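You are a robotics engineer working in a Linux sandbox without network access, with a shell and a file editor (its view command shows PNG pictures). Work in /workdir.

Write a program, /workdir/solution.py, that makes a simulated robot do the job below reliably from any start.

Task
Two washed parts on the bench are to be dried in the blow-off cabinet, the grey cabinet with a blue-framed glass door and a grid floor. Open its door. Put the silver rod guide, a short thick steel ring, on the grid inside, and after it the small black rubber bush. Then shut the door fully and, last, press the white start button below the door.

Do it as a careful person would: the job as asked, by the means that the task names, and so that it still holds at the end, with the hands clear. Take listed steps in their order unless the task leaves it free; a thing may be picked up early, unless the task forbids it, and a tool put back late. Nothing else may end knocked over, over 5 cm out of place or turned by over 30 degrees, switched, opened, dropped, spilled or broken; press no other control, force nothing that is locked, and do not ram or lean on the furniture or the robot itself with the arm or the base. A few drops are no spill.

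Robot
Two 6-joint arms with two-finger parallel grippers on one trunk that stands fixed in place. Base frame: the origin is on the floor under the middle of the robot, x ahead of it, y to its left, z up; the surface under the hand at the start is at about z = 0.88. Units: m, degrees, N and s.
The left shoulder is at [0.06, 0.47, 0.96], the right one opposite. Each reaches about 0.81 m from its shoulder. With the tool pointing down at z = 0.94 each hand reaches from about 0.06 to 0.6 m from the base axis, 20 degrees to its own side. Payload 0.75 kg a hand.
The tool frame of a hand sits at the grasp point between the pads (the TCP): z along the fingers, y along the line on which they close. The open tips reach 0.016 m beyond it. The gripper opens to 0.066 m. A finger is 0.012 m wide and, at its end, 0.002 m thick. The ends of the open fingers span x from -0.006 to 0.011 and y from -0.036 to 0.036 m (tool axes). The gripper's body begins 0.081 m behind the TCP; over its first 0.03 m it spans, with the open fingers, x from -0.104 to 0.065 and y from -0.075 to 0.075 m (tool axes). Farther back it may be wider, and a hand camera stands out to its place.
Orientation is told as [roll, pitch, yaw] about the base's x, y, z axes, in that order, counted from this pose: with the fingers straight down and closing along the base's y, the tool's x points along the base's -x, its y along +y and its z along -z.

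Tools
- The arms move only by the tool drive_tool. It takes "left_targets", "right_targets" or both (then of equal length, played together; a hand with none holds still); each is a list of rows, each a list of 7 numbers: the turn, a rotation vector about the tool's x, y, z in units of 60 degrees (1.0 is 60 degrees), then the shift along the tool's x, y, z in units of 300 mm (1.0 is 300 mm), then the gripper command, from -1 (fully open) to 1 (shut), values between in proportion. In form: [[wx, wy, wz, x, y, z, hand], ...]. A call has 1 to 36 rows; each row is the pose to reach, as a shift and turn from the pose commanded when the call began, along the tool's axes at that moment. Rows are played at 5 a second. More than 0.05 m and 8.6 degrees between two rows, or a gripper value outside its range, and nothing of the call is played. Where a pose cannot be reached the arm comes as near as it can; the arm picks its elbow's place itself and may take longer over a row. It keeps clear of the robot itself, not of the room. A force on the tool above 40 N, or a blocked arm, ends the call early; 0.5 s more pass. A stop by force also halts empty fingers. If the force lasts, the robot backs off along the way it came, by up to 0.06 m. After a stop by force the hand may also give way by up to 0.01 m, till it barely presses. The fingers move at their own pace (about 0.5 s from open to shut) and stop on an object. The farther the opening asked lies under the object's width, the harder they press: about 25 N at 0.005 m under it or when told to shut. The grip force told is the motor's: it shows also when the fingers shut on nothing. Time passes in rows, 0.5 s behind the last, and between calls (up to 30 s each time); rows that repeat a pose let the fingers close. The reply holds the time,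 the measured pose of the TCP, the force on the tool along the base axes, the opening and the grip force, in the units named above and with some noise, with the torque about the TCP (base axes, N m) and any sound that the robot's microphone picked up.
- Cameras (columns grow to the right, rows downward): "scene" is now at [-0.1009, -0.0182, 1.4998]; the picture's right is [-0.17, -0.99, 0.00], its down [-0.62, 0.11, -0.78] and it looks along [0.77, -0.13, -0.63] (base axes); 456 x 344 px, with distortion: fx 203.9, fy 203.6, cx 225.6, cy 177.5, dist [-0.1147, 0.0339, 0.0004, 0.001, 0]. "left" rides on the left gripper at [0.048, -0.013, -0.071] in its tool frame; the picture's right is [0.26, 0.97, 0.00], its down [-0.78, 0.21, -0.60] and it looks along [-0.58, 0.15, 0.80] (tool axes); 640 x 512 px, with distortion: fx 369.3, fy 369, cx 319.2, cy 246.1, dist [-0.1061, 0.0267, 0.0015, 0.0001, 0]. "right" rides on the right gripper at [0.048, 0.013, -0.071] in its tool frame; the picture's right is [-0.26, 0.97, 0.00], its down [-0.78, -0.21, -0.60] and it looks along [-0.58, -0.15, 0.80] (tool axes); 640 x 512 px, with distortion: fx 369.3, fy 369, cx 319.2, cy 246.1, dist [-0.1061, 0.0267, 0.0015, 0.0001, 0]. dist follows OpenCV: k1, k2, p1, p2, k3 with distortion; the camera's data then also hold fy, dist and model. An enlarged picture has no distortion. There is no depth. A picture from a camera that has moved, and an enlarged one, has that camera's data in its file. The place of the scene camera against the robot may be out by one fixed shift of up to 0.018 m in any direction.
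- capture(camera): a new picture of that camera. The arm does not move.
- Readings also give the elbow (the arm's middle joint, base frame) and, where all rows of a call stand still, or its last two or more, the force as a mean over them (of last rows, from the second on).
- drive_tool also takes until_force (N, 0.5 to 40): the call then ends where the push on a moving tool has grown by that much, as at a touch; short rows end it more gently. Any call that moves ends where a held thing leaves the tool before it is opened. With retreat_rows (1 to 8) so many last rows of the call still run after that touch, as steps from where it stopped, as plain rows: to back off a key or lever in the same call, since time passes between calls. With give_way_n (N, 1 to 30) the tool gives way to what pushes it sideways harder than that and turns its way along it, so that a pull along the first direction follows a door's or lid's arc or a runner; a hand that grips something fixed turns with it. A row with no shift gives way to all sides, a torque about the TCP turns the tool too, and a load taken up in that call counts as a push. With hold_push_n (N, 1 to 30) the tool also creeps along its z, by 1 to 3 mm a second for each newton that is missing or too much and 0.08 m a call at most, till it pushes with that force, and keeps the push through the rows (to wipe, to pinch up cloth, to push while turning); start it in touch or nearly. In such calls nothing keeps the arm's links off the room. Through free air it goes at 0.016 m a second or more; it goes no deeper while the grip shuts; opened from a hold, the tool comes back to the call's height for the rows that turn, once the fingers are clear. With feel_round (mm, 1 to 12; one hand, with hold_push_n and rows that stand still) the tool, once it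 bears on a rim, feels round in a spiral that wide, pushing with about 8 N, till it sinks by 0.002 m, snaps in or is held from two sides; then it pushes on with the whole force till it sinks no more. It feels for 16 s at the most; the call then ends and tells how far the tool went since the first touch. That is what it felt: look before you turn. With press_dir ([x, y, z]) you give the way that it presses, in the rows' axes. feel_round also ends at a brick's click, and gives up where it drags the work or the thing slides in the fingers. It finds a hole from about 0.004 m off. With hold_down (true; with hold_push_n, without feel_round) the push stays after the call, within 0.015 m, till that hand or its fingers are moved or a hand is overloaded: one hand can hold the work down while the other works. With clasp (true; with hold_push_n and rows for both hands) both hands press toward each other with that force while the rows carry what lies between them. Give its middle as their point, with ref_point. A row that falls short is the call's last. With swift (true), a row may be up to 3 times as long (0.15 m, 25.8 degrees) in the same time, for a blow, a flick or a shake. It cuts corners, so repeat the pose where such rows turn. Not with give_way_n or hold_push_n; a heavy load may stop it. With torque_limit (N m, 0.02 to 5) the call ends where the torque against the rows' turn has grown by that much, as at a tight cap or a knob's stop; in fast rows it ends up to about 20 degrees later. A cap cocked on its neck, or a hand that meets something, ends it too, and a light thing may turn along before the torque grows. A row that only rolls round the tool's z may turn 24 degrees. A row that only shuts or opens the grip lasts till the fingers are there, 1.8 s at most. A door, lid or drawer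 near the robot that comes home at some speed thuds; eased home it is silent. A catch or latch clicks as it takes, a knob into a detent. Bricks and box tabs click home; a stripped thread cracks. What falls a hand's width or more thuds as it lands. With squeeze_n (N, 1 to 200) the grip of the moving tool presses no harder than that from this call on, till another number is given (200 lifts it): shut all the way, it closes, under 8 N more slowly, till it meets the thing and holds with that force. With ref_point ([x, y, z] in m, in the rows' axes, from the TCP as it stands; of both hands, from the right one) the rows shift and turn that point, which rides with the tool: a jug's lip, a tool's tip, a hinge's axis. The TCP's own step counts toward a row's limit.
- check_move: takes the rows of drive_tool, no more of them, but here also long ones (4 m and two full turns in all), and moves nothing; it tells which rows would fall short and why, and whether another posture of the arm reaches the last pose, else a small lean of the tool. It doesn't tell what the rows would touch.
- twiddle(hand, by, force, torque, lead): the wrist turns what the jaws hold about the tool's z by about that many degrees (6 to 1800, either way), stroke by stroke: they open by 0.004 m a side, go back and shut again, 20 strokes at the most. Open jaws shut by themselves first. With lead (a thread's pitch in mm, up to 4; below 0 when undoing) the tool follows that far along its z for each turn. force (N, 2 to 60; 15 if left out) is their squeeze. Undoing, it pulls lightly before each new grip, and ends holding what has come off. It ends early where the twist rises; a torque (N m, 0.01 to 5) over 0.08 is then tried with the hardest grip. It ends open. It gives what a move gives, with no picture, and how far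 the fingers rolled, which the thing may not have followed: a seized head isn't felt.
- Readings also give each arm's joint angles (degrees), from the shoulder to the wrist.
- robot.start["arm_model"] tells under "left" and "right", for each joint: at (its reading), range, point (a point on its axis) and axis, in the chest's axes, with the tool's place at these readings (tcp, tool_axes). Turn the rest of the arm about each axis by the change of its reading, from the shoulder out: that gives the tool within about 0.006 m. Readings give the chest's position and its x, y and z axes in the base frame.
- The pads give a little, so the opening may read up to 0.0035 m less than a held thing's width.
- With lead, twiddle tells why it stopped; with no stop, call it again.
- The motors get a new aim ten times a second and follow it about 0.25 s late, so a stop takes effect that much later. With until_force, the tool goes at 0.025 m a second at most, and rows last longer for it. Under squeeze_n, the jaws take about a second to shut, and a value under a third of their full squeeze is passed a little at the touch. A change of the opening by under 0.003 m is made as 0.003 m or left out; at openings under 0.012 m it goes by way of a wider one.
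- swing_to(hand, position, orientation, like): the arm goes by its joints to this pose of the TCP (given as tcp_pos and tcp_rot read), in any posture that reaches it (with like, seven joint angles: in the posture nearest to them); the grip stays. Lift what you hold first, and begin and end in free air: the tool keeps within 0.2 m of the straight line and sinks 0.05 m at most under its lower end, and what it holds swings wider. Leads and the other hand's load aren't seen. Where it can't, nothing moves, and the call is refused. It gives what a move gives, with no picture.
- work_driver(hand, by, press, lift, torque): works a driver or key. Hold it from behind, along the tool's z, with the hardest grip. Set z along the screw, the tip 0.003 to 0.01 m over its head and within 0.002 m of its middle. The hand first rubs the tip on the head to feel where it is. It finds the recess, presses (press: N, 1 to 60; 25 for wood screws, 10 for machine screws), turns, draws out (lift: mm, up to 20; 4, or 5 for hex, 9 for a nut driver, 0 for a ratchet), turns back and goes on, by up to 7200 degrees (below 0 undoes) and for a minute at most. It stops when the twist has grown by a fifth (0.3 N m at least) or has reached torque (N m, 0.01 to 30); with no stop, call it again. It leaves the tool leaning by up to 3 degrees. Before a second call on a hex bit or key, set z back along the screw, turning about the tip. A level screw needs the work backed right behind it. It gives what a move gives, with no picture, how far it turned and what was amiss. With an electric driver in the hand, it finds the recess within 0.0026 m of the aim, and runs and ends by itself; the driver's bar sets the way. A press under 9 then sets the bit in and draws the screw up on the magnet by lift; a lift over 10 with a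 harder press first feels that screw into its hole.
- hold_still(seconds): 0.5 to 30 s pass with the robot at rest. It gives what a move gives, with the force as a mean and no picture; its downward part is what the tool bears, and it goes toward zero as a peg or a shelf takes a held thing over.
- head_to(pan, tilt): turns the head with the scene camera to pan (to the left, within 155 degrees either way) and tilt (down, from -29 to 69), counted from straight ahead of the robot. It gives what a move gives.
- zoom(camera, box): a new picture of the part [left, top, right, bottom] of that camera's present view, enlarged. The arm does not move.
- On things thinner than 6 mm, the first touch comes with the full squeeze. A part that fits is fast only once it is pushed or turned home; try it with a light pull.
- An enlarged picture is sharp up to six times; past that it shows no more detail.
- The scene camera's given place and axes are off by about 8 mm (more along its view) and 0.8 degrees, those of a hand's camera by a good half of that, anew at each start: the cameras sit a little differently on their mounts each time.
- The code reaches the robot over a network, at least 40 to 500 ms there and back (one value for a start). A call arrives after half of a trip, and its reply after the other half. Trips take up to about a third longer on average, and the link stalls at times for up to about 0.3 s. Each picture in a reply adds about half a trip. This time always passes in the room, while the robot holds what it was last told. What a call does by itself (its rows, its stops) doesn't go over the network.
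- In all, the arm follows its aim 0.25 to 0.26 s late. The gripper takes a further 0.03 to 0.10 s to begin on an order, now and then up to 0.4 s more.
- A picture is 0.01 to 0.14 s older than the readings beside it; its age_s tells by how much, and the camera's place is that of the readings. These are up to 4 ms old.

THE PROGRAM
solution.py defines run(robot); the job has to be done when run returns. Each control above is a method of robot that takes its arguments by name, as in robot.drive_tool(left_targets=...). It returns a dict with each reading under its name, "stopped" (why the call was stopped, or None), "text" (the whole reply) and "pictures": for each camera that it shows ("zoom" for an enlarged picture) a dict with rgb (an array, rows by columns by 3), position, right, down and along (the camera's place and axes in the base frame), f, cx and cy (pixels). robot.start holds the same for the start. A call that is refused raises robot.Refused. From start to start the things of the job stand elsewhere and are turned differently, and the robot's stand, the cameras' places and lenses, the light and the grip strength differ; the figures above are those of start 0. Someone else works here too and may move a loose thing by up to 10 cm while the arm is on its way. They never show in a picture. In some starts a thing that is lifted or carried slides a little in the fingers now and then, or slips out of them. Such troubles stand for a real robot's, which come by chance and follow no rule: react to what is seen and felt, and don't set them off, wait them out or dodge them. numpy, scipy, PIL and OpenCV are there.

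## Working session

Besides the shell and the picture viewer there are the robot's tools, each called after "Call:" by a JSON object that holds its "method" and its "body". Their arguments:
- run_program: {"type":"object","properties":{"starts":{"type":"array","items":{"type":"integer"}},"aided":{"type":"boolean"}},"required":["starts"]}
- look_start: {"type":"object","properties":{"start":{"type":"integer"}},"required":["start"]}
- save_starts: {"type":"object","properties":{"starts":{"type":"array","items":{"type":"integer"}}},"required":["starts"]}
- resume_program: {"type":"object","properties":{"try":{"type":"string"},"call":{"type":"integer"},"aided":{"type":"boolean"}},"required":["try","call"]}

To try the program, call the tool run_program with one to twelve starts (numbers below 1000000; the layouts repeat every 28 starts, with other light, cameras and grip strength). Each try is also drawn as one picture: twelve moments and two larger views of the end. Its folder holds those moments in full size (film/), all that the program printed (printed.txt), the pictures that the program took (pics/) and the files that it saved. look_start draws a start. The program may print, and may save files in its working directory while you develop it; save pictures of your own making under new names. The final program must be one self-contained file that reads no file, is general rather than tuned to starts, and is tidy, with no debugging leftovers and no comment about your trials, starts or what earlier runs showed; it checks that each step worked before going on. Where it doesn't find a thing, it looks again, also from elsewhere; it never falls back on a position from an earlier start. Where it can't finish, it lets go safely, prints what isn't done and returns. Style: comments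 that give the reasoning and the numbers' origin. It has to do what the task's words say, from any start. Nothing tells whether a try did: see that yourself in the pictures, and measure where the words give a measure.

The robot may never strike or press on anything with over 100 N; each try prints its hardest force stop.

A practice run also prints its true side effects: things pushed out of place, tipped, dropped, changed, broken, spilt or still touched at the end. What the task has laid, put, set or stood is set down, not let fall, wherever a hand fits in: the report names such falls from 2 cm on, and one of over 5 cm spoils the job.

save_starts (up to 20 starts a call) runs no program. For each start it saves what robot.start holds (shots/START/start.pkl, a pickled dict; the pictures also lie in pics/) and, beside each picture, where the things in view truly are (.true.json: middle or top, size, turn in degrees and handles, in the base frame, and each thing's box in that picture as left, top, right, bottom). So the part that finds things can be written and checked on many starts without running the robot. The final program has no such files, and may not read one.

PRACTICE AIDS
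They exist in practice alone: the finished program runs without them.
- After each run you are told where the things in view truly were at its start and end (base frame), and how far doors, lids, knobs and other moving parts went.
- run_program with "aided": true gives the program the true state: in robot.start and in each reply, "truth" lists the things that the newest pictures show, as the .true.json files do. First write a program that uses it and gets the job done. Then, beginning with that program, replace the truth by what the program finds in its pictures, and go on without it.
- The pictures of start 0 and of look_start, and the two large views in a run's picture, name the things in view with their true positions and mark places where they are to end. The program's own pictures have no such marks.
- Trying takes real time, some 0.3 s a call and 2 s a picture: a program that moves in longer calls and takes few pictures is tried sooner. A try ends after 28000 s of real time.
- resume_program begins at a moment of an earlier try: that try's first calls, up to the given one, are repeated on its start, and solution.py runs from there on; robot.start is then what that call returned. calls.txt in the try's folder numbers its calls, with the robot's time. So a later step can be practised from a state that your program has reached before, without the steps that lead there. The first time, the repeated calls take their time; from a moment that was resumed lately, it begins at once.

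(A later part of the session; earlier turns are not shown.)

```bash
cd /workdir/dev; wc -l *.py; cat p1_head.py p2_vision.py
```

```text
   59 ba.py
   28 e1.py
    9 e2.py
   33 fake.py
   56 fing.py
   50 lib0.py
  103 p1_head.py
  357 p2_vision.py
  251 p3_arm.py
  221 p4_job.py
   16 t2.py
   13 t3.py
   13 t4.py
   13 t5.py
   31 t6.py
   19 t7.py
   27 vis0.py
   57 wrap.py
 1356 total
"""Dry the rod guide and the rubber bush in the blow-off cabinet.

The right hand pulls the door ajar by its handle and pushes it wide open, then sets the two parts
on the grid. The left hand swings the door most of the way back, the right hand presses it home
and presses START.

The arms' readings are a centimetre and some degrees off, so every aim is taken by eye: outline
models of the cabinet, the parts and the robot's own fingers are fitted to the edges in the
pictures. Lengths are in metres and angles in degrees throughout.
"""
import itertools

import cv2
import numpy as np
from scipy.ndimage import map_coordinates
from scipy.optimize import least_squares
from scipy.spatial.transform import Rotation

# The cabinet, measured in enlarged pictures. Its frame has the origin on the floor under the
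# hinge, x into the cabinet (the shut door's face is x = 0), y to the left and z up.
BENCH_Z = 0.88
BENCH_EDGE_X = -0.165
GRID_Z = 1.012
DOOR = ((0.0, 0.015), (-0.418, 0.002), (1.004, 1.320))      # x, y and z ranges
WINDOW = ((0.0, 0.015), (-0.373, -0.043), (1.049, 1.275))
PANEL = ((-0.003, 0.0), (-0.308, -0.108), (0.8875, 0.9925))  # the blue plate with the buttons
HANDLE = np.array([-0.038, -0.396, 1.162])                  # middle of the upright 12 mm bar
START_BUTTON = np.array([-0.013, -0.163, 0.915])            # middle of its 22 mm face

# Outline of an open finger as the hand camera sees it, in tool axes: along its upper edge to the
# tip, across the tip and back along the pad. Triangulated from the two mirror-image fingers.
FINGER = np.array([[0.0123, 0.0422, -0.0057], [0.0077, 0.0331, 0.0162],
                   [-0.0025, 0.0330, 0.0160], [-0.0210, 0.0377, -0.0397]])
TIP = np.array([0.0026, 0.0, 0.016])     # middle between the fingertips, in tool axes
FULL_OPENING = 0.066


class Failed(Exception):
    """A step could not be done; the text says what was seen or felt."""


# ---------------------------------------------------------------------------------- poses

def frame(position=(0, 0, 0), axes=np.eye(3)):
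    pose = np.eye(4)
    pose[:3, :3], pose[:3, 3] = axes, position
    return pose


def turn(axis, *angles):
    return Rotation.from_euler(axis, angles if len(angles) > 1 else angles[0],
                               degrees=True).as_matrix()


def rotvec(vector):
    return Rotation.from_rotvec(vector, degrees=True).as_matrix()


def rotvec_of(axes):
    return Rotation.from_matrix(axes).as_rotvec(degrees=True)


def apply(pose, points):
    return np.asarray(points, float) @ pose[:3, :3].T + pose[:3, 3]


def unit(vectors):
    return vectors / np.maximum(np.linalg.norm(vectors, axis=-1, keepdims=True), 1e-12)


def shifted(pose, shift):
    return frame(pose[:3, 3] + shift, pose[:3, :3])


def nudged(pose, error):
    """The pose moved by error[:3] and turned about its own origin by error[3:]."""
    return frame(pose[:3, 3] + error[:3], rotvec(error[3:]) @ pose[:3, :3])


def difference(pose, other):
    """The error that nudges `other` onto `pose`."""
    return np.r_[pose[:3, 3] - other[:3, 3], rotvec_of(pose[:3, :3] @ other[:3, :3].T)]


def tool_axes(roll, pitch, yaw):
    return turn("xyz", roll, pitch, yaw) @ np.diag([-1.0, 1.0, -1.0])


def tip_pose(tip, tilt, yaw):
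    """Tool pose with the fingertips at `tip`, leaning `tilt` from straight down toward `yaw`."""
    axes = tool_axes(0, -tilt, yaw)
    return frame(np.asarray(tip) - axes @ TIP, axes)


def backed(pose, distance):
    return shifted(pose, -distance * pose[:3, 2])


def swung(cabinet, angle):
    """Frame of the door when it stands open by `angle`."""
    return cabinet @ frame(axes=turn("z", -angle))


# --------------------------------------------------------------------------------- vision

class View:
    """A picture with its lens and the pose of its camera (x right, y down, z along)."""

    def __init__(self, picture):
        self.rgb = np.asarray(picture["rgb"], np.float32)
        axes = np.column_stack([picture["right"], picture["down"], picture["along"]])
        self.pose = frame(picture["position"], Rotation.from_matrix(axes).as_matrix())
        self.focal = np.array([picture["f"], picture.get("fy", picture["f"])], float)
        self.centre = np.array([picture["cx"], picture["cy"]], float)
        self.distortion = np.array(picture.get("dist", np.zeros(5)), float)
        self.size = np.array(self.rgb.shape[1::-1])
        self.hidden = np.zeros(self.rgb.shape[:2], bool)

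    def project(self, points, pose=None):
        pose = self.pose if pose is None else pose
        local = (np.asarray(points, float) - pose[:3, 3]) @ pose[:3, :3]
        # Points behind the camera are thrown far outside the picture.
        x, y = np.moveaxis(np.where(local[..., 2:] > 0.01, local[..., :2], 1.0)
                           / np.maximum(local[..., 2:], 0.01), -1, 0)
        k1, k2, p1, p2, k3 = self.distortion
        r2 = np.minimum(x * x + y * y, 3.0)
        radial = 1 + r2 * (k1 + r2 * (k2 + r2 * k3))
        return np.stack([x * radial + 2 * p1 * x * y + p2 * (r2 + 2 * x * x),
                         y * radial + 2 * p2 * x * y + p1 * (r2 + 2 * y * y)],
                        -1) * self.focal + self.centre

    def normals(self, points, along, outward, pose=None):
        """Pixels of edge points and the unit normals there that point out of the thing."""
        pixels = self.project(points, pose)
        tangent = self.project(points + 0.001 * along, pose) - pixels
        normal = unit(tangent[..., ::-1] * [1, -1])
        side = ((self.project(points + 0.001 * outward, pose) - pixels) * normal).sum(-1)
        return pixels, normal * np.where(side < 0, -1, 1)[..., None]

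    def pixels_per_metre(self, point):
        return self.focal[0] / max((point - self.pose[:3, 3]) @ self.pose[:3, 2], 0.02)

    def masked(self, image):
        return np.where(self.hidden, np.nan, image)

    def blueness(self):
        """About 0.35 on the blue paint and under 0.12 on grey, however bright the light is."""
        rgb = cv2.GaussianBlur(self.rgb, (0, 0), 0.8)
        return self.masked((rgb[..., 2] - rgb[..., :2].mean(-1)) / (rgb.sum(-1) + 30))

    def log_brightness(self, blur=1.0):
        return self.masked(np.log(cv2.GaussianBlur(self.rgb.max(-1), (0, 0), blur) + 15))


def sample(image, pixels):
    """The image's values at these pixels; NaN outside it."""
    return map_coordinates(image, [pixels[..., 1], pixels[..., 0]], order=1, cval=np.nan)


def contrast(image, pixels, normals, gap):
    """How much the image falls from `gap` pixels inside each edge point to as far outside."""
    return np.nan_to_num(sample(image, pixels - gap * normals)
                         - sample(image, pixels + gap * normals))


def fit_edges(image, outline, start, spread, reaches, least_step, signed=True):
    """Adjust the parameters of outline(x) -> (pixels, normals) till it lies on the image's edges.

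    `spread` tells how far each parameter may be from zero, `reaches` how many pixels to search
    in each round. Returns the parameters and which points found an edge within 1.5 pixels.
    """
    x, spread = np.array(start, float), np.array(spread, float)
    for reach in reaches:
        pixels, normals = outline(x)
        offsets = np.arange(-reach, reach + 0.1, 0.25)
        steps = contrast(image, pixels[:, None] + offsets[:, None] * normals[:, None],
                         normals[:, None], 1.5)
        steps = steps if signed else np.abs(steps)
        # Of two like edges the nearer one is the likelier.
        best = (steps * (1 - 0.5 * (offsets / (reach + 1)) ** 2)).argmax(1)
        found = steps[np.arange(len(best)), best] > least_step
        edges = pixels + offsets[best, None] * normals

        def misses(x):
            return ((outline(x)[0] - edges) * normals).sum(1)

        # Far out, misses count little, so that strays cannot pull the fit away.
        scale = max(1.0, reach / 5)

        def residuals(x):
            miss = misses(x)[found] / scale
            return np.r_[miss / (1 + miss ** 2) ** 0.3, x / spread]

        x = least_squares(residuals, x, x_scale=spread, max_nfev=12).x
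    return x, found & (np.abs(misses(x)) < 1.5)


def plate_edges(ranges, count, sign=1):
    """Points round a plate's front, its thickness, and the directions along and out of it."""
    (x0, x1), (y0, y1), (z0, z1) = ranges
    corners = np.array([[x0, y0, z0], [x0, y1, z0], [x0, y1, z1], [x0, y0, z1]])
    sides = np.roll(corners, -1, 0) - corners
    shares = np.linspace(0.04, 0.96, count)[:, None]
    points = np.vstack([corner + shares * side for corner, side in zip(corners, sides)])
    along = np.repeat(unit(sides), count, 0)
    return np.stack([points, np.tile([x1 - x0, 0, 0], (len(points), 1)), along,
                     sign * np.cross(along, [1, 0, 0])])


DOOR_EDGES = np.concatenate([plate_edges(DOOR, 28), plate_edges(WINDOW, 28, -1)], 1)
PANEL_EDGES = plate_edges(PANEL, 18)


def blue_outline(view, plates, camera=None):
    """Borders of blue plates, given as (edges, frame), as (pixels, normals) in the view."""
    points, depth, along, outward = np.concatenate(
        [edges @ pose[:3, :3].T + np.eye(4)[0, :, None, None] * pose[:3, 3]
         for edges, pose in plates], 1)
    front, normals = view.normals(points, along, outward, camera)
    back = view.project(points + depth, camera)
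    # A plate is blue on its sides too, so the border is its front or its back edge,
    # whichever stands out farther.
    return np.where((((back - front) * normals).sum(1) > 0)[:, None], back, front), normals


def cabinet_outline(view, cabinet, angle, camera=None):
    return blue_outline(view, [(DOOR_EDGES, swung(cabinet, angle)), (PANEL_EDGES, cabinet)],
                        camera)


def blue_support(blue, outline, gap):
    """Share of an outline that has blue inside and none outside (a step of 0.15 counts fully)."""
    return np.clip(contrast(blue, *outline, gap) / 0.15, -1, 1).mean()


def search_cabinet(view):
    """Rough pose of the shut cabinet anywhere within the arms' reach, and its support."""
    blue = view.blueness()
    poses = [frame([x, y, 0], turn("z", yaw))
             for x in np.arange(0.30, 0.70, 0.02) for y in np.arange(-0.2, 0.5, 0.015)
             for yaw in (-16, -8, 0, 8, 16)]
    # Frame bars are 45 mm wide; looking 15 mm to each side bridges the grid's steps.
    scores = [blue_support(blue, blue_outline(view, [(DOOR_EDGES[:, ::4], pose)]),
                           0.015 * view.pixels_per_metre(apply(pose, HANDLE))) for pose in poses]
    return poses[np.argmax(scores)], max(scores)


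def fit_cabinet(view, cabinet):
    """Fit the shut cabinet. Returns its pose, the camera's true pose and the share that fits.

    The cabinet stands level on a bench of known height, so what the picture says against that
    is put down to the camera's height and lean.
    """
    def unpack(x):
        return nudged(cabinet, np.r_[x[:2], 0, 0, 0, x[2]]), \
            nudged(view.pose, np.r_[0, 0, x[3:], 0])

    def outline(x):
        pose, camera = unpack(x)
        return cabinet_outline(view, pose, 0, camera)

    reach = 0.025 * view.pixels_per_metre(apply(cabinet, HANDLE))
    x, fits = fit_edges(view.blueness(), outline, np.zeros(6), [0.05, 0.05, 8, 0.015, 1, 1],
                        (reach, reach, reach / 2, reach / 4, 2, 2), 0.07)
    return *unpack(x), fits.mean()


def fit_door(view, cabinet, angles):
    """Which of these angles the door stands at, refined, and the share of its outline that fits."""
    blue = view.blueness()
    gap = max(2.0, 0.006 * view.pixels_per_metre(apply(cabinet, HANDLE)))
    rough = max(angles, key=lambda angle: blue_support(
        blue, blue_outline(view, [(DOOR_EDGES, swung(cabinet, angle))]), gap))
    # The camera's pose may yield a little; the fixed panel and the hinge side hold it in place.
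    x, fits = fit_edges(
        blue, lambda x: cabinet_outline(view, cabinet, rough + x[0], nudged(view.pose, x[1:])),
        np.zeros(7), [5, 0.002, 0.002, 0.002, 0.15, 0.15, 0.15], (2 * gap, gap, 2, 2), 0.07)
    return rough + x[0], fits[:DOOR_EDGES.shape[1]].mean()


def fit_camera(view, cabinet, angle, angle_spread):
    """True pose of a hand camera and the door's angle from the blue edges; and how many fit."""
    def outline(x):
        return cabinet_outline(view, cabinet, angle + x[6], nudged(view.pose, x[:6]))

    # The hand may be 6 degrees off, which is 40 pixels: too far for edges to find each other,
    # so the best plain shift of the outline in the picture is looked for first.
    blue = view.blueness()
    pixels, normals = outline(np.zeros(7))
    shifts = np.mgrid[-64:65:4, -64:65:4].reshape(2, -1).T
    scores = np.clip(contrast(blue, pixels + shifts[:, None], normals, 9) / 0.15, -1, 1).sum(1)
    right, down = np.degrees(shifts[scores.argmax()] / view.focal)
    start = np.r_[0, 0, 0, view.pose[:3, :3] @ [down, -right, 0], 0]
    x, fits = fit_edges(blue, outline, start, [0.012] * 3 + [3] * 3 + [angle_spread],
                        (30, 20, 12, 6, 3, 2), 0.07)
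    return nudged(view.pose, x[:6]), angle + x[6], int(fits.sum())


def fit_mount(view):
    """True pose of a hand camera in its tool frame, from the outline of the open fingers.

    view.pose is the nominal pose in the tool frame. Also returns the share that fits.
    """
    points, along, outward = [], [], []
    for corners in (FINGER, FINGER * [1, -1, 1]):
        for a, b, count, out in zip(corners, corners[1:], (14, 6, 14),
                                    ([1, 0, 0], [0, 0, 1], [-1, 0, 0])):
            points += [a + share * (b - a) for share in np.linspace(0.15, 0.85, count)]
            along += [unit(b - a)] * count
            outward += [out] * count
    edges = np.array(points), np.array(along), np.array(outward)

    def outline(x):
        return view.normals(*edges, nudged(view.pose, x))

    # The mount is up to 12 mm off each way; try them all roughly before fitting.
    darkness = -view.log_brightness()
    shifts = np.mgrid[-60:61:3, -60:61:3].reshape(2, -1).T
    tries = []
    for depth in np.arange(-0.012, 0.0121, 0.003):
        ahead = depth * view.pose[:3, 2]
        pixels, normals = outline(np.r_[ahead, 0, 0, 0])
        scores = np.clip(contrast(darkness, pixels + shifts[:, None], normals, 4), -1, 1).sum(1)
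        aside = view.pose[:3, :2] @ shifts[scores.argmax()] / view.pixels_per_metre(TIP - ahead)
        tries.append((scores.max(), tuple(ahead - aside)))
    x, fits = fit_edges(darkness, outline, [*max(tries)[1], 0, 0, 0],
                        [0.003] * 3 + [0.35] * 3, (8, 5, 3), 0.2)
    return nudged(view.pose, x), fits.mean()


class Part:
    """A round part with a brass-lined bore, given by its profile [(radius, height), ...]."""

    def __init__(self, name, profile, bore, dark, tip_height):
        self.name, self.profile, self.bore, self.dark = name, np.array(profile), bore, dark
        self.tip_height = tip_height    # where the fingertips hold it, above its foot
        self.radius, self.height = self.profile.max(0)

    def standing(self, place, floor):
        """Its frame (origin in its middle, z along its axis) when it stands upright."""
        return frame([place[0], place[1], floor + self.height / 2])

    def fallen(self, place, floor):
        """Its frames upside down and on its side, where it leans on the rims of its two ends."""
        (r0, z0), (r1, z1) = self.profile[1], self.profile[-2]
        lean = np.arctan2(r0 - r1, z1 - z0)
        middle = r0 * np.cos(lean) - (self.height / 2 - z0) * np.sin(lean)
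        return [self.standing(place, floor) @ frame(axes=turn("x", 180))] + [
            frame([place[0], place[1], floor + middle], turn("yz", 90 + np.degrees(lean), yaw))
            for yaw in range(0, 360, 20)]

    def edges(self, eye):
        """Its edges as seen from `eye`, in its own frame: points, tangents, outward directions."""
        eye = eye + [0, 0, self.height / 2]
        bearing = np.arctan2(eye[1], eye[0])
        angles = bearing + np.radians(np.arange(0, 360, 12))
        radial = np.column_stack([np.cos(angles), np.sin(angles), 0 * angles])
        up = np.array([0.0, 0.0, 1.0])
        rims = [*self.profile, *itertools.product(self.bore, (0, self.height))]
        rows = [(radius * out + z * up, np.cross(up, out), out)
                for radius, z in rims for out in radial]
        for (radius, bottom), (_, top) in zip(self.profile, self.profile[1:]):
            graze = np.arccos(min(1.0, radius / max(np.hypot(*eye[:2]), 1e-6)))
            for angle in (bearing - graze, bearing + graze):
                out = np.array([np.cos(angle), np.sin(angle), 0])
                rows += [(radius * out + z * up, up, out)
                         for z in np.arange(bottom + 0.002, top - 0.002, 0.002)]
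        points, along, outward = np.array(rows).transpose(1, 0, 2)
        # An edge is hidden where the sight line to it passes through the part.
        steps = np.arange(0.0005, 0.04, 0.001)[:, None]
        sight = points[:, None] + steps * unit(eye - points)[:, None]
        girth = np.interp(sight[..., 2], self.profile[:, 1], self.profile[:, 0], 0, 0)
        seen = (np.hypot(sight[..., 0], sight[..., 1]) > girth - 1e-4).all(1)
        return points[seen] - [0, 0, self.height / 2], along[seen], outward[seen]

    def edges_at(self, pose, view):
        points, along, outward = self.edges(apply(np.linalg.inv(pose), view.pose[:3, 3]))
        return apply(pose, points), along @ pose[:3, :3].T, outward @ pose[:3, :3].T


# Profiles fitted to close-ups. The guide is held by its boss, the fingertips 5 mm clear of its
# flange; the bush is held low on its waist, so that its upper lip lies over the pads.
GUIDE = Part("rod guide", [(0.0205, 0), (0.0205, 0.0077), (0.0195, 0.0087), (0.0144, 0.0087),
                           (0.0144, 0.021), (0.0134, 0.022)], (0.0061, 0.0074), False, 0.0135)
BUSH = Part("rubber bush", [(0.0148, 0), (0.016, 0.003), (0.0144, 0.006), (0.0144, 0.024),
                            (0.016, 0.027), (0.0148, 0.030)], (0.0047, 0.008), True, 0.011)


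def edge_field(view, blur):
    """Edge direction at each pixel as (cos 2a, sin 2a), weighted from 0 (none) to 1 (clear).

    Polished steel mirrors the bench, so its edges are faint and of either sign: only their
    direction is used, and anything well above the picture's grain counts as an edge.
    """
    smooth = cv2.GaussianBlur(view.rgb, (0, 0), blur)
    gx, gy = cv2.Sobel(smooth, -1, 1, 0) / 8, cv2.Sobel(smooth, -1, 0, 1) / 8
    power = (gx * gx + gy * gy).sum(-1)
    floor = max(12 * np.percentile(power, 30), (2.0 / blur) ** 2)
    return [view.masked(cv2.GaussianBlur(term.sum(-1) / (power + floor), (0, 0), 0.6 * blur))
            for term in (gx * gx - gy * gy, 2 * gx * gy)]


def edge_support(field, pixels, normals):
    nx, ny = normals[..., 0], normals[..., 1]
    return np.nan_to_num(sample(field[0], pixels) * (nx * nx - ny * ny)
                         + sample(field[1], pixels) * 2 * nx * ny).mean(-1)


def shade(view, part, poses):
    """Brightness of the part's body over that of its surroundings, for each pose."""
    image = view.log_brightness()
    centres = poses[:, :3, 3]
    angles = np.radians(np.arange(0, 360, 30))
    ring = np.column_stack([np.cos(angles), np.sin(angles)]) @ view.pose[:3, :2].T
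    inner, outer = (np.median(np.nan_to_num(
        sample(image, view.project(centres[:, None] + radius * ring)), nan=blank), 1)
        for radius, blank in ((0.011, 4.5), (0.028, 4.5)))
    return np.exp(inner - outer)


def match_part(view, part, centre, reach, floor, fallen=False):
    """Best pose of the part within `reach` (in x and y) of `centre` on a level floor; its score."""
    # Blur and grid go together: one millimetre or so, but no finer than the pixels.
    scale = view.pixels_per_metre(np.r_[centre[:2], floor])
    field = edge_field(view, max(0.8, 0.0005 * scale))
    best = (0.0, None)
    # The part looks alike within a 60 mm tile, so one outline is slid over each tile.
    tiles = [np.arange(-r, r, 0.06) + min(r, 0.03) for r in np.broadcast_to(reach, 2)]
    half = np.minimum(reach, 0.03) * np.ones(2)
    slides = np.array([[x, y, 0] for x in np.arange(-half[0], half[0], 0.0015)
                       for y in np.arange(-half[1], half[1], 0.0015)])
    for offset in itertools.product(*tiles):
        place = np.add(centre[:2], offset)
        pixel = view.project(np.r_[place, floor])
        if np.any(pixel < -0.04 * scale) or np.any(pixel > view.size + 0.04 * scale):
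            continue
        poses = np.array([frame(np.r_[place, floor + part.height / 2] + s) for s in slides])
        # Black rubber is under 0.6 of the bench's brightness, steel about as bright as it.
        likely = slides[(shade(view, part, poses) < 0.65) == part.dark]
        if not len(likely):
            continue
        for pose in part.fallen(place, floor) if fallen else [part.standing(place, floor)]:
            points, along, outward = part.edges_at(pose, view)
            scores = edge_support(field, view.project(points + likely[:, None]),
                                  view.normals(points, along, outward)[1])
            if scores.max() > best[0]:
                best = (scores.max(), shifted(pose, likely[scores.argmax()]))
    return best[1], best[0]


def refine_part(view, part, pose, height_spread):
    """Fit the part's place in all three directions; its size in the picture gives the range."""
    points, along, outward = part.edges_at(pose, view)
    reach = max(2.0, 0.0015 * view.pixels_per_metre(pose[:3, 3]))
    x, _ = fit_edges(view.log_brightness(0.8), lambda x: view.normals(points + x, along, outward),
                     np.zeros(3), [0.02, 0.02, height_spread], (reach, reach, reach / 2), 0.04,
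                     signed=False)
    return shifted(pose, x)
```

```bash
cd /workdir/dev; cat p3_arm.py
```

```text
# ------------------------------------------------------------------------------- the arms

def shell(x, y, z, step=0.0125):
    """Points over the faces of a box."""
    axes = [np.linspace(a, b, int(np.ceil((b - a) / step)) + 1) for a, b in (x, y, z)]
    points = np.array(list(itertools.product(*axes)))
    return points[((points == points.min(0)) | (points == points.max(0))).any(1)]


def finger_points(opening):
    """Edges of the two fingers, which grow from 10 x 2 mm at the tip to 65 x 42 mm at the root."""
    return np.array([[x, side * (opening / 2 + y), TIP[2] - back]
                     for back in np.linspace(0, 0.097, 9) for side in (-1, 1)
                     for x in (-0.0025 - 0.33 * back, 0.0077 + 0.24 * back)
                     for y in (0, 0.002 + 0.41 * back)])


# The gripper's body with its rails, and the bracket that stands out on its -x side.
HAND_POINTS = np.vstack([shell((-0.035, 0.065), (-0.075, 0.075), (-0.111, -0.081), 0.02),
                         shell((-0.104, -0.04), (-0.025, 0.025), (-0.13, -0.092), 0.02)])
LINK_RADIUS = 0.04
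HEAD_POST = np.array([-0.21, 0.0])


class Room:
    """What the arms must keep clear of, as boxes (frame, x, y and z ranges)."""

    def __init__(self, cabinet, angle, parts=(), bench=True):
        base, door = np.eye(4), swung(cabinet, angle)
        boxes = [
            (cabinet, (0, 0.34), DOOR[1], (0.8, GRID_Z)),                   # plinth and grid
            (cabinet, (-0.013, 0), (-0.27, -0.15), (0.9, 0.93)),            # buttons
            (cabinet, (0.015, 0.34), (-0.418, -0.398), DOOR[2]),            # side walls
            (cabinet, (0.015, 0.34), (-0.018, 0.002), DOOR[2]),
            (cabinet, (0.015, 0.34), DOOR[1], (1.30, 1.32)),                # roof
            (cabinet, (0.14, 0.34), DOOR[1], (1.25, 1.30)),                 # nozzle bar
            (door, *DOOR),
            (door, (-0.044, 0), (-0.402, -0.39), (1.105, 1.22)),            # handle
            (cabinet, (-0.005, 0.5), (-1.3, -0.565), (0.8, 1.6)),           # drill, to the right
            (cabinet, (-0.046, 0), (-0.602, -0.584), (1.18, 1.35)),         # its handle
            (cabinet, (-0.014, 0), (-0.87, -0.745), (0.9, 0.93)),           # its buttons
            (cabinet, (-0.11, 0.5), (0.12, 1.2), (0.0, 0.95)),              # salt spray chamber
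            (cabinet, (0.05, 0.5), (0.12, 0.45), (0.9, 1.08)),              # glassware on it
            (base, (-0.25, 0.16), (-0.62, 0.62), (0, 0.835)),               # own platform
            (base, HEAD_POST[0] + np.array([-0.03, 0.03]), (-0.03, 0.03), (0.8, 1.6)),
            (base, (-0.27, -0.08), (-0.1, 0.1), (1.45, 1.65))]              # own head
        if bench:
            boxes.append((cabinet, (BENCH_EDGE_X, 0.6), (-1.5, 0.06), (0.8, BENCH_Z)))
        boxes += [(pose, *np.outer([part.radius, part.radius, part.height / 2], [-1, 1]))
                  for part, pose in parts]
        self.cabinet = cabinet
        self.inverses = np.array([np.linalg.inv(box[0]) for box in boxes])
        self.ranges = np.array([box[1:] for box in boxes], float)

    def distances(self, points):
        """Distance of each point from the nearest box; negative inside one."""
        local = points @ self.inverses[:, :3, :3].transpose(0, 2, 1) + self.inverses[:, None, :3, 3]
        out = np.maximum(self.ranges[:, None, :, 0] - local, local - self.ranges[:, None, :, 1])
        return (np.linalg.norm(np.maximum(out, 0), axis=2) + np.minimum(out.max(2), 0)).min(0)


class Arm:
    """One arm. Poses given to it are true poses; `error` nudges a read pose onto the true one."""

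    def __init__(self, robot, side):
        self.robot, self.side = robot, side
        model = robot.start["arm_model"][side]
        points = np.array(model["point"])
        self.shoulder = points[1] + robot.start["chest position"]
        upper, fore, hand = points[3] - points[1], points[5] - points[3], model["tcp"] - points[5]
        self.upper, self.fore, self.hand = np.linalg.norm([upper, fore, hand], axis=1)
        # The shoulder reads zero with the upper arm this many degrees above level.
        self.upright = np.degrees(np.arcsin(upper[2] / self.upper)) + model["at"][1]
        self.limits = np.array(model["range"])[[0, 1, 3, 4, 5, 6]]
        self.error = np.zeros(6)
        self.take(robot.start)
        self.command, self.wanted_opening = self.read, FULL_OPENING
        self.load = np.zeros((0, 3))    # points of a held part, in tool axes

    def take(self, reply):
        self.reply = reply
        self.read = frame(reply[f"{self.side}_tcp_pos"], tool_axes(*reply[f"{self.side}_tcp_rot"]))
        self.opening = reply[f"{self.side}_opening"]
        self.force = np.array(reply[f"{self.side}_wrist_force"])

    @property
    def pose(self):
        return nudged(self.read, self.error)

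    @property
    def tip(self):
        return apply(self.pose, TIP)

    def posture(self, pose):
        """Pan, rise of upper arm and forearm, and the three wrist angles; None if out of reach."""
        wrist = backed(pose, self.hand)[:3, 3] - self.shoulder
        span = np.linalg.norm(wrist)
        if not 0.1 < span < self.upper + self.fore:
            return None
        rise = np.arcsin(wrist[2] / span)
        at_shoulder, at_wrist = (np.arccos((a * a + span * span - b * b) / (2 * a * span))
                                 for a, b in ((self.upper, self.fore), (self.fore, self.upper)))
        pan, upper, fore = np.degrees([np.arctan2(wrist[1], wrist[0]), rise + at_shoulder,
                                       rise - at_wrist])
        m = turn("ZY", pan, -fore).T @ pose[:3, [2, 1, 0]] * [1, 1, -1]
        return np.r_[pan, upper, fore, np.degrees([np.arctan2(m[1, 0], -m[2, 0]),
                     np.arccos(np.clip(m[0, 0], -1, 1)), np.arctan2(m[0, 1], m[0, 2])])]

    def links(self, posture):
        """Elbow, wrist and tool pose at this posture."""
        pan, upper, fore = posture[:3]
        forearm = turn("ZY", pan, -fore)
        elbow = self.shoulder + self.upper * turn("ZY", pan, -upper)[:, 0]
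        wrist = elbow + self.fore * forearm[:, 0]
        axes = (forearm @ turn("XYX", *posture[3:]) * [1, 1, -1])[:, ::-1]
        return elbow, wrist, frame(wrist + self.hand * axes[:, 2], axes)

    def ease(self, posture):
        """Degrees to spare before a joint's end, a straight wrist or a wrist over the shoulder."""
        if posture is None:
            return -90.0
        pan, upper, fore, roll, bend, twist = posture
        joints = np.array([pan, self.upright - upper, 90 - self.upright + upper - fore,
                           roll, bend, twist])
        off_axis = np.hypot(*(self.links(posture)[1] - self.shoulder)[:2])
        # Near the pan axis, and with the wrist rolled over, small moves need wide swings.
        return min((joints - self.limits[:, 0]).min(), (self.limits[:, 1] - joints).min(),
                   bend, 125 - abs(roll), 300 * (off_axis - 0.05))

    def clearance(self, room, posture, opening=None):
        """Least distance of the arm, its hand and its load from the room and from itself."""
        elbow, wrist, pose = self.links(posture)
        fingers = finger_points(self.opening if opening is None else opening)
        hand = apply(pose, np.vstack([HAND_POINTS, fingers, self.load]))
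        links = np.vstack([np.linspace(elbow, wrist, 12),
                           np.linspace(wrist, backed(pose, 0.14)[:3, 3], 4)])
        own = np.vstack([np.linspace(self.shoulder - [0, 0, 0.12], self.shoulder, 5),
                         np.linspace(self.shoulder, elbow, 8)])
        radii = np.r_[[0.065] * 5, [LINK_RADIUS] * 8]
        return min(room.distances(hand).min(), room.distances(links).min() - LINK_RADIUS,
                   (np.linalg.norm(hand[:, None] - own, axis=2) - radii).min())

    def play(self, poses, **options):
        """Send these true poses as rows. Returns why the arm was stopped, or None."""
        grip = float(np.clip(1 - 2 * self.wanted_opening / FULL_OPENING, -1, 1))
        aims = [nudged(pose, -self.error) for pose in poses]
        for first in range(0, len(aims), 36):
            batch = aims[first:first + 36]
            steps = [np.linalg.inv(self.command) @ aim for aim in batch]
            rows = [np.r_[rotvec_of(step[:3, :3]) / 60, step[:3, 3] / 0.3, grip].tolist()
                    for step in steps]
            self.take(self.robot.drive_tool(**{f"{self.side}_targets": rows}, **options))
            if self.reply["stopped"]:
                self.command = self.read
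                return self.reply["stopped"]
            self.command = batch[-1]
        return None

    @property
    def aim(self):
        """The true pose that the motors are asked for."""
        return nudged(self.command, self.error)

    def move(self, *poses, speed=0.12, rest=1, **options):
        """Go along straight lines through these poses, at 5 rows a second."""
        rows = [self.aim]
        for pose in poses:
            start = rows[-1]
            step = difference(pose, start)
            count = int(np.ceil(max(5 * np.linalg.norm(step[:3]) / speed,
                                    np.linalg.norm(step[3:]) / 6, 1)))
            rows += [nudged(start, step * (k + 1) / count) for k in range(count)]
        return self.play(rows[1:] + rows[-1:] * rest, **options)

    def settle(self, pose, tolerance=0.002, speed=0.06, **options):
        """Move to the pose and make up for what friction leaves the arm short of it."""
        stopped = self.move(pose, speed=speed, **options)
        for _ in range(3):
            miss = pose[:3, 3] - self.pose[:3, 3]
            if stopped or np.linalg.norm(miss) < tolerance:
                break
            # The arm trails by 15 mm at most; asking for more would only press on something.
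            lead = self.aim[:3, 3] + miss - pose[:3, 3]
            lead *= min(1.0, 0.018 / np.linalg.norm(lead))
            stopped = self.move(shifted(pose, lead), speed=speed, **options)
        return stopped

    def grip(self, opening):
        self.wanted_opening = opening
        self.play([self.aim] * 3)

    def sweep(self, postures):
        """Postures along straight lines in joint space, at most 30 mm and 6 degrees apart."""
        path = [postures[0]]
        for a, b in zip(postures, postures[1:]):
            probes = [self.links(q)[2] for q in np.linspace(a, b, 7)]
            steps = np.array([difference(*pair) for pair in zip(probes[1:], probes)])
            count = max(6 * np.linalg.norm(steps[:, :3], axis=1).max() / 0.03,
                        np.linalg.norm(steps[:, 3:], axis=1).max(), np.abs(b - a).max() / 8, 1)
            path += list(np.linspace(a, b, int(np.ceil(count)) + 1)[1:])
        return path

    def plan(self, room, goal, margin=0.025):
        """Shortest of a set of detours to the goal that keeps the margin, or else the widest."""
        start = self.aim
        ends = [self.posture(start), self.posture(goal)]
        if ends[0] is None or ends[1] is None:
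            raise Failed(f"the {self.side} hand cannot reach {goal[:3, 3].round(3)}")
        # A way that starts or ends close to something cannot keep more than that.
        margin = min(margin, *(self.clearance(room, end) - 0.002 for end in ends))

        def detours(pose):
            poses = [shifted(backed(pose, back), room.cabinet[:3, :3] @ [-out, 0, up])
                     for back, out, up in itertools.product((0, 0.07), (0, 0.05, 0.1),
                                                            (-0.06, 0, 0.06, 0.13))]
            vias = [(self.posture(via), via[:3, 3]) for via in poses]
            return [(q, place) for q, place in vias
                    if self.ease(q) > 5 and self.clearance(room, q) >= margin]

        def width(path, floor):
            least = np.inf
            for posture in path[len(path) // 2:] + path[:len(path) // 2]:
                least = min(least, self.clearance(room, posture))
                if least < floor:
                    break
            return least

        best = self.sweep(ends)
        widest = width(best, -np.inf)
        if widest < margin:
            pairs = sorted(itertools.product(detours(start), detours(goal)), key=lambda pair: sum(
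                np.linalg.norm(np.diff([start[:3, 3], pair[0][1], pair[1][1], goal[:3, 3]],
                                       axis=0), axis=1)))
            for (leave, _), (arrive, _) in pairs:
                path = self.sweep([ends[0], leave, arrive, ends[1]])
                clear = width(path, widest)
                if clear > widest:
                    best, widest = path, clear
                if widest >= margin:
                    break
        if widest < min(margin, 0.008) - 0.002:
            raise Failed(f"no clear way for the {self.side} hand to {goal[:3, 3].round(3)}")
        return [self.links(posture)[2] for posture in best[1:]]

    def travel(self, room, goal):
        """Go to the goal through free air."""
        stopped = self.play(self.plan(room, goal) + [goal])
        if stopped:
            raise Failed(f"the {self.side} arm was stopped on its way: {stopped}")
```

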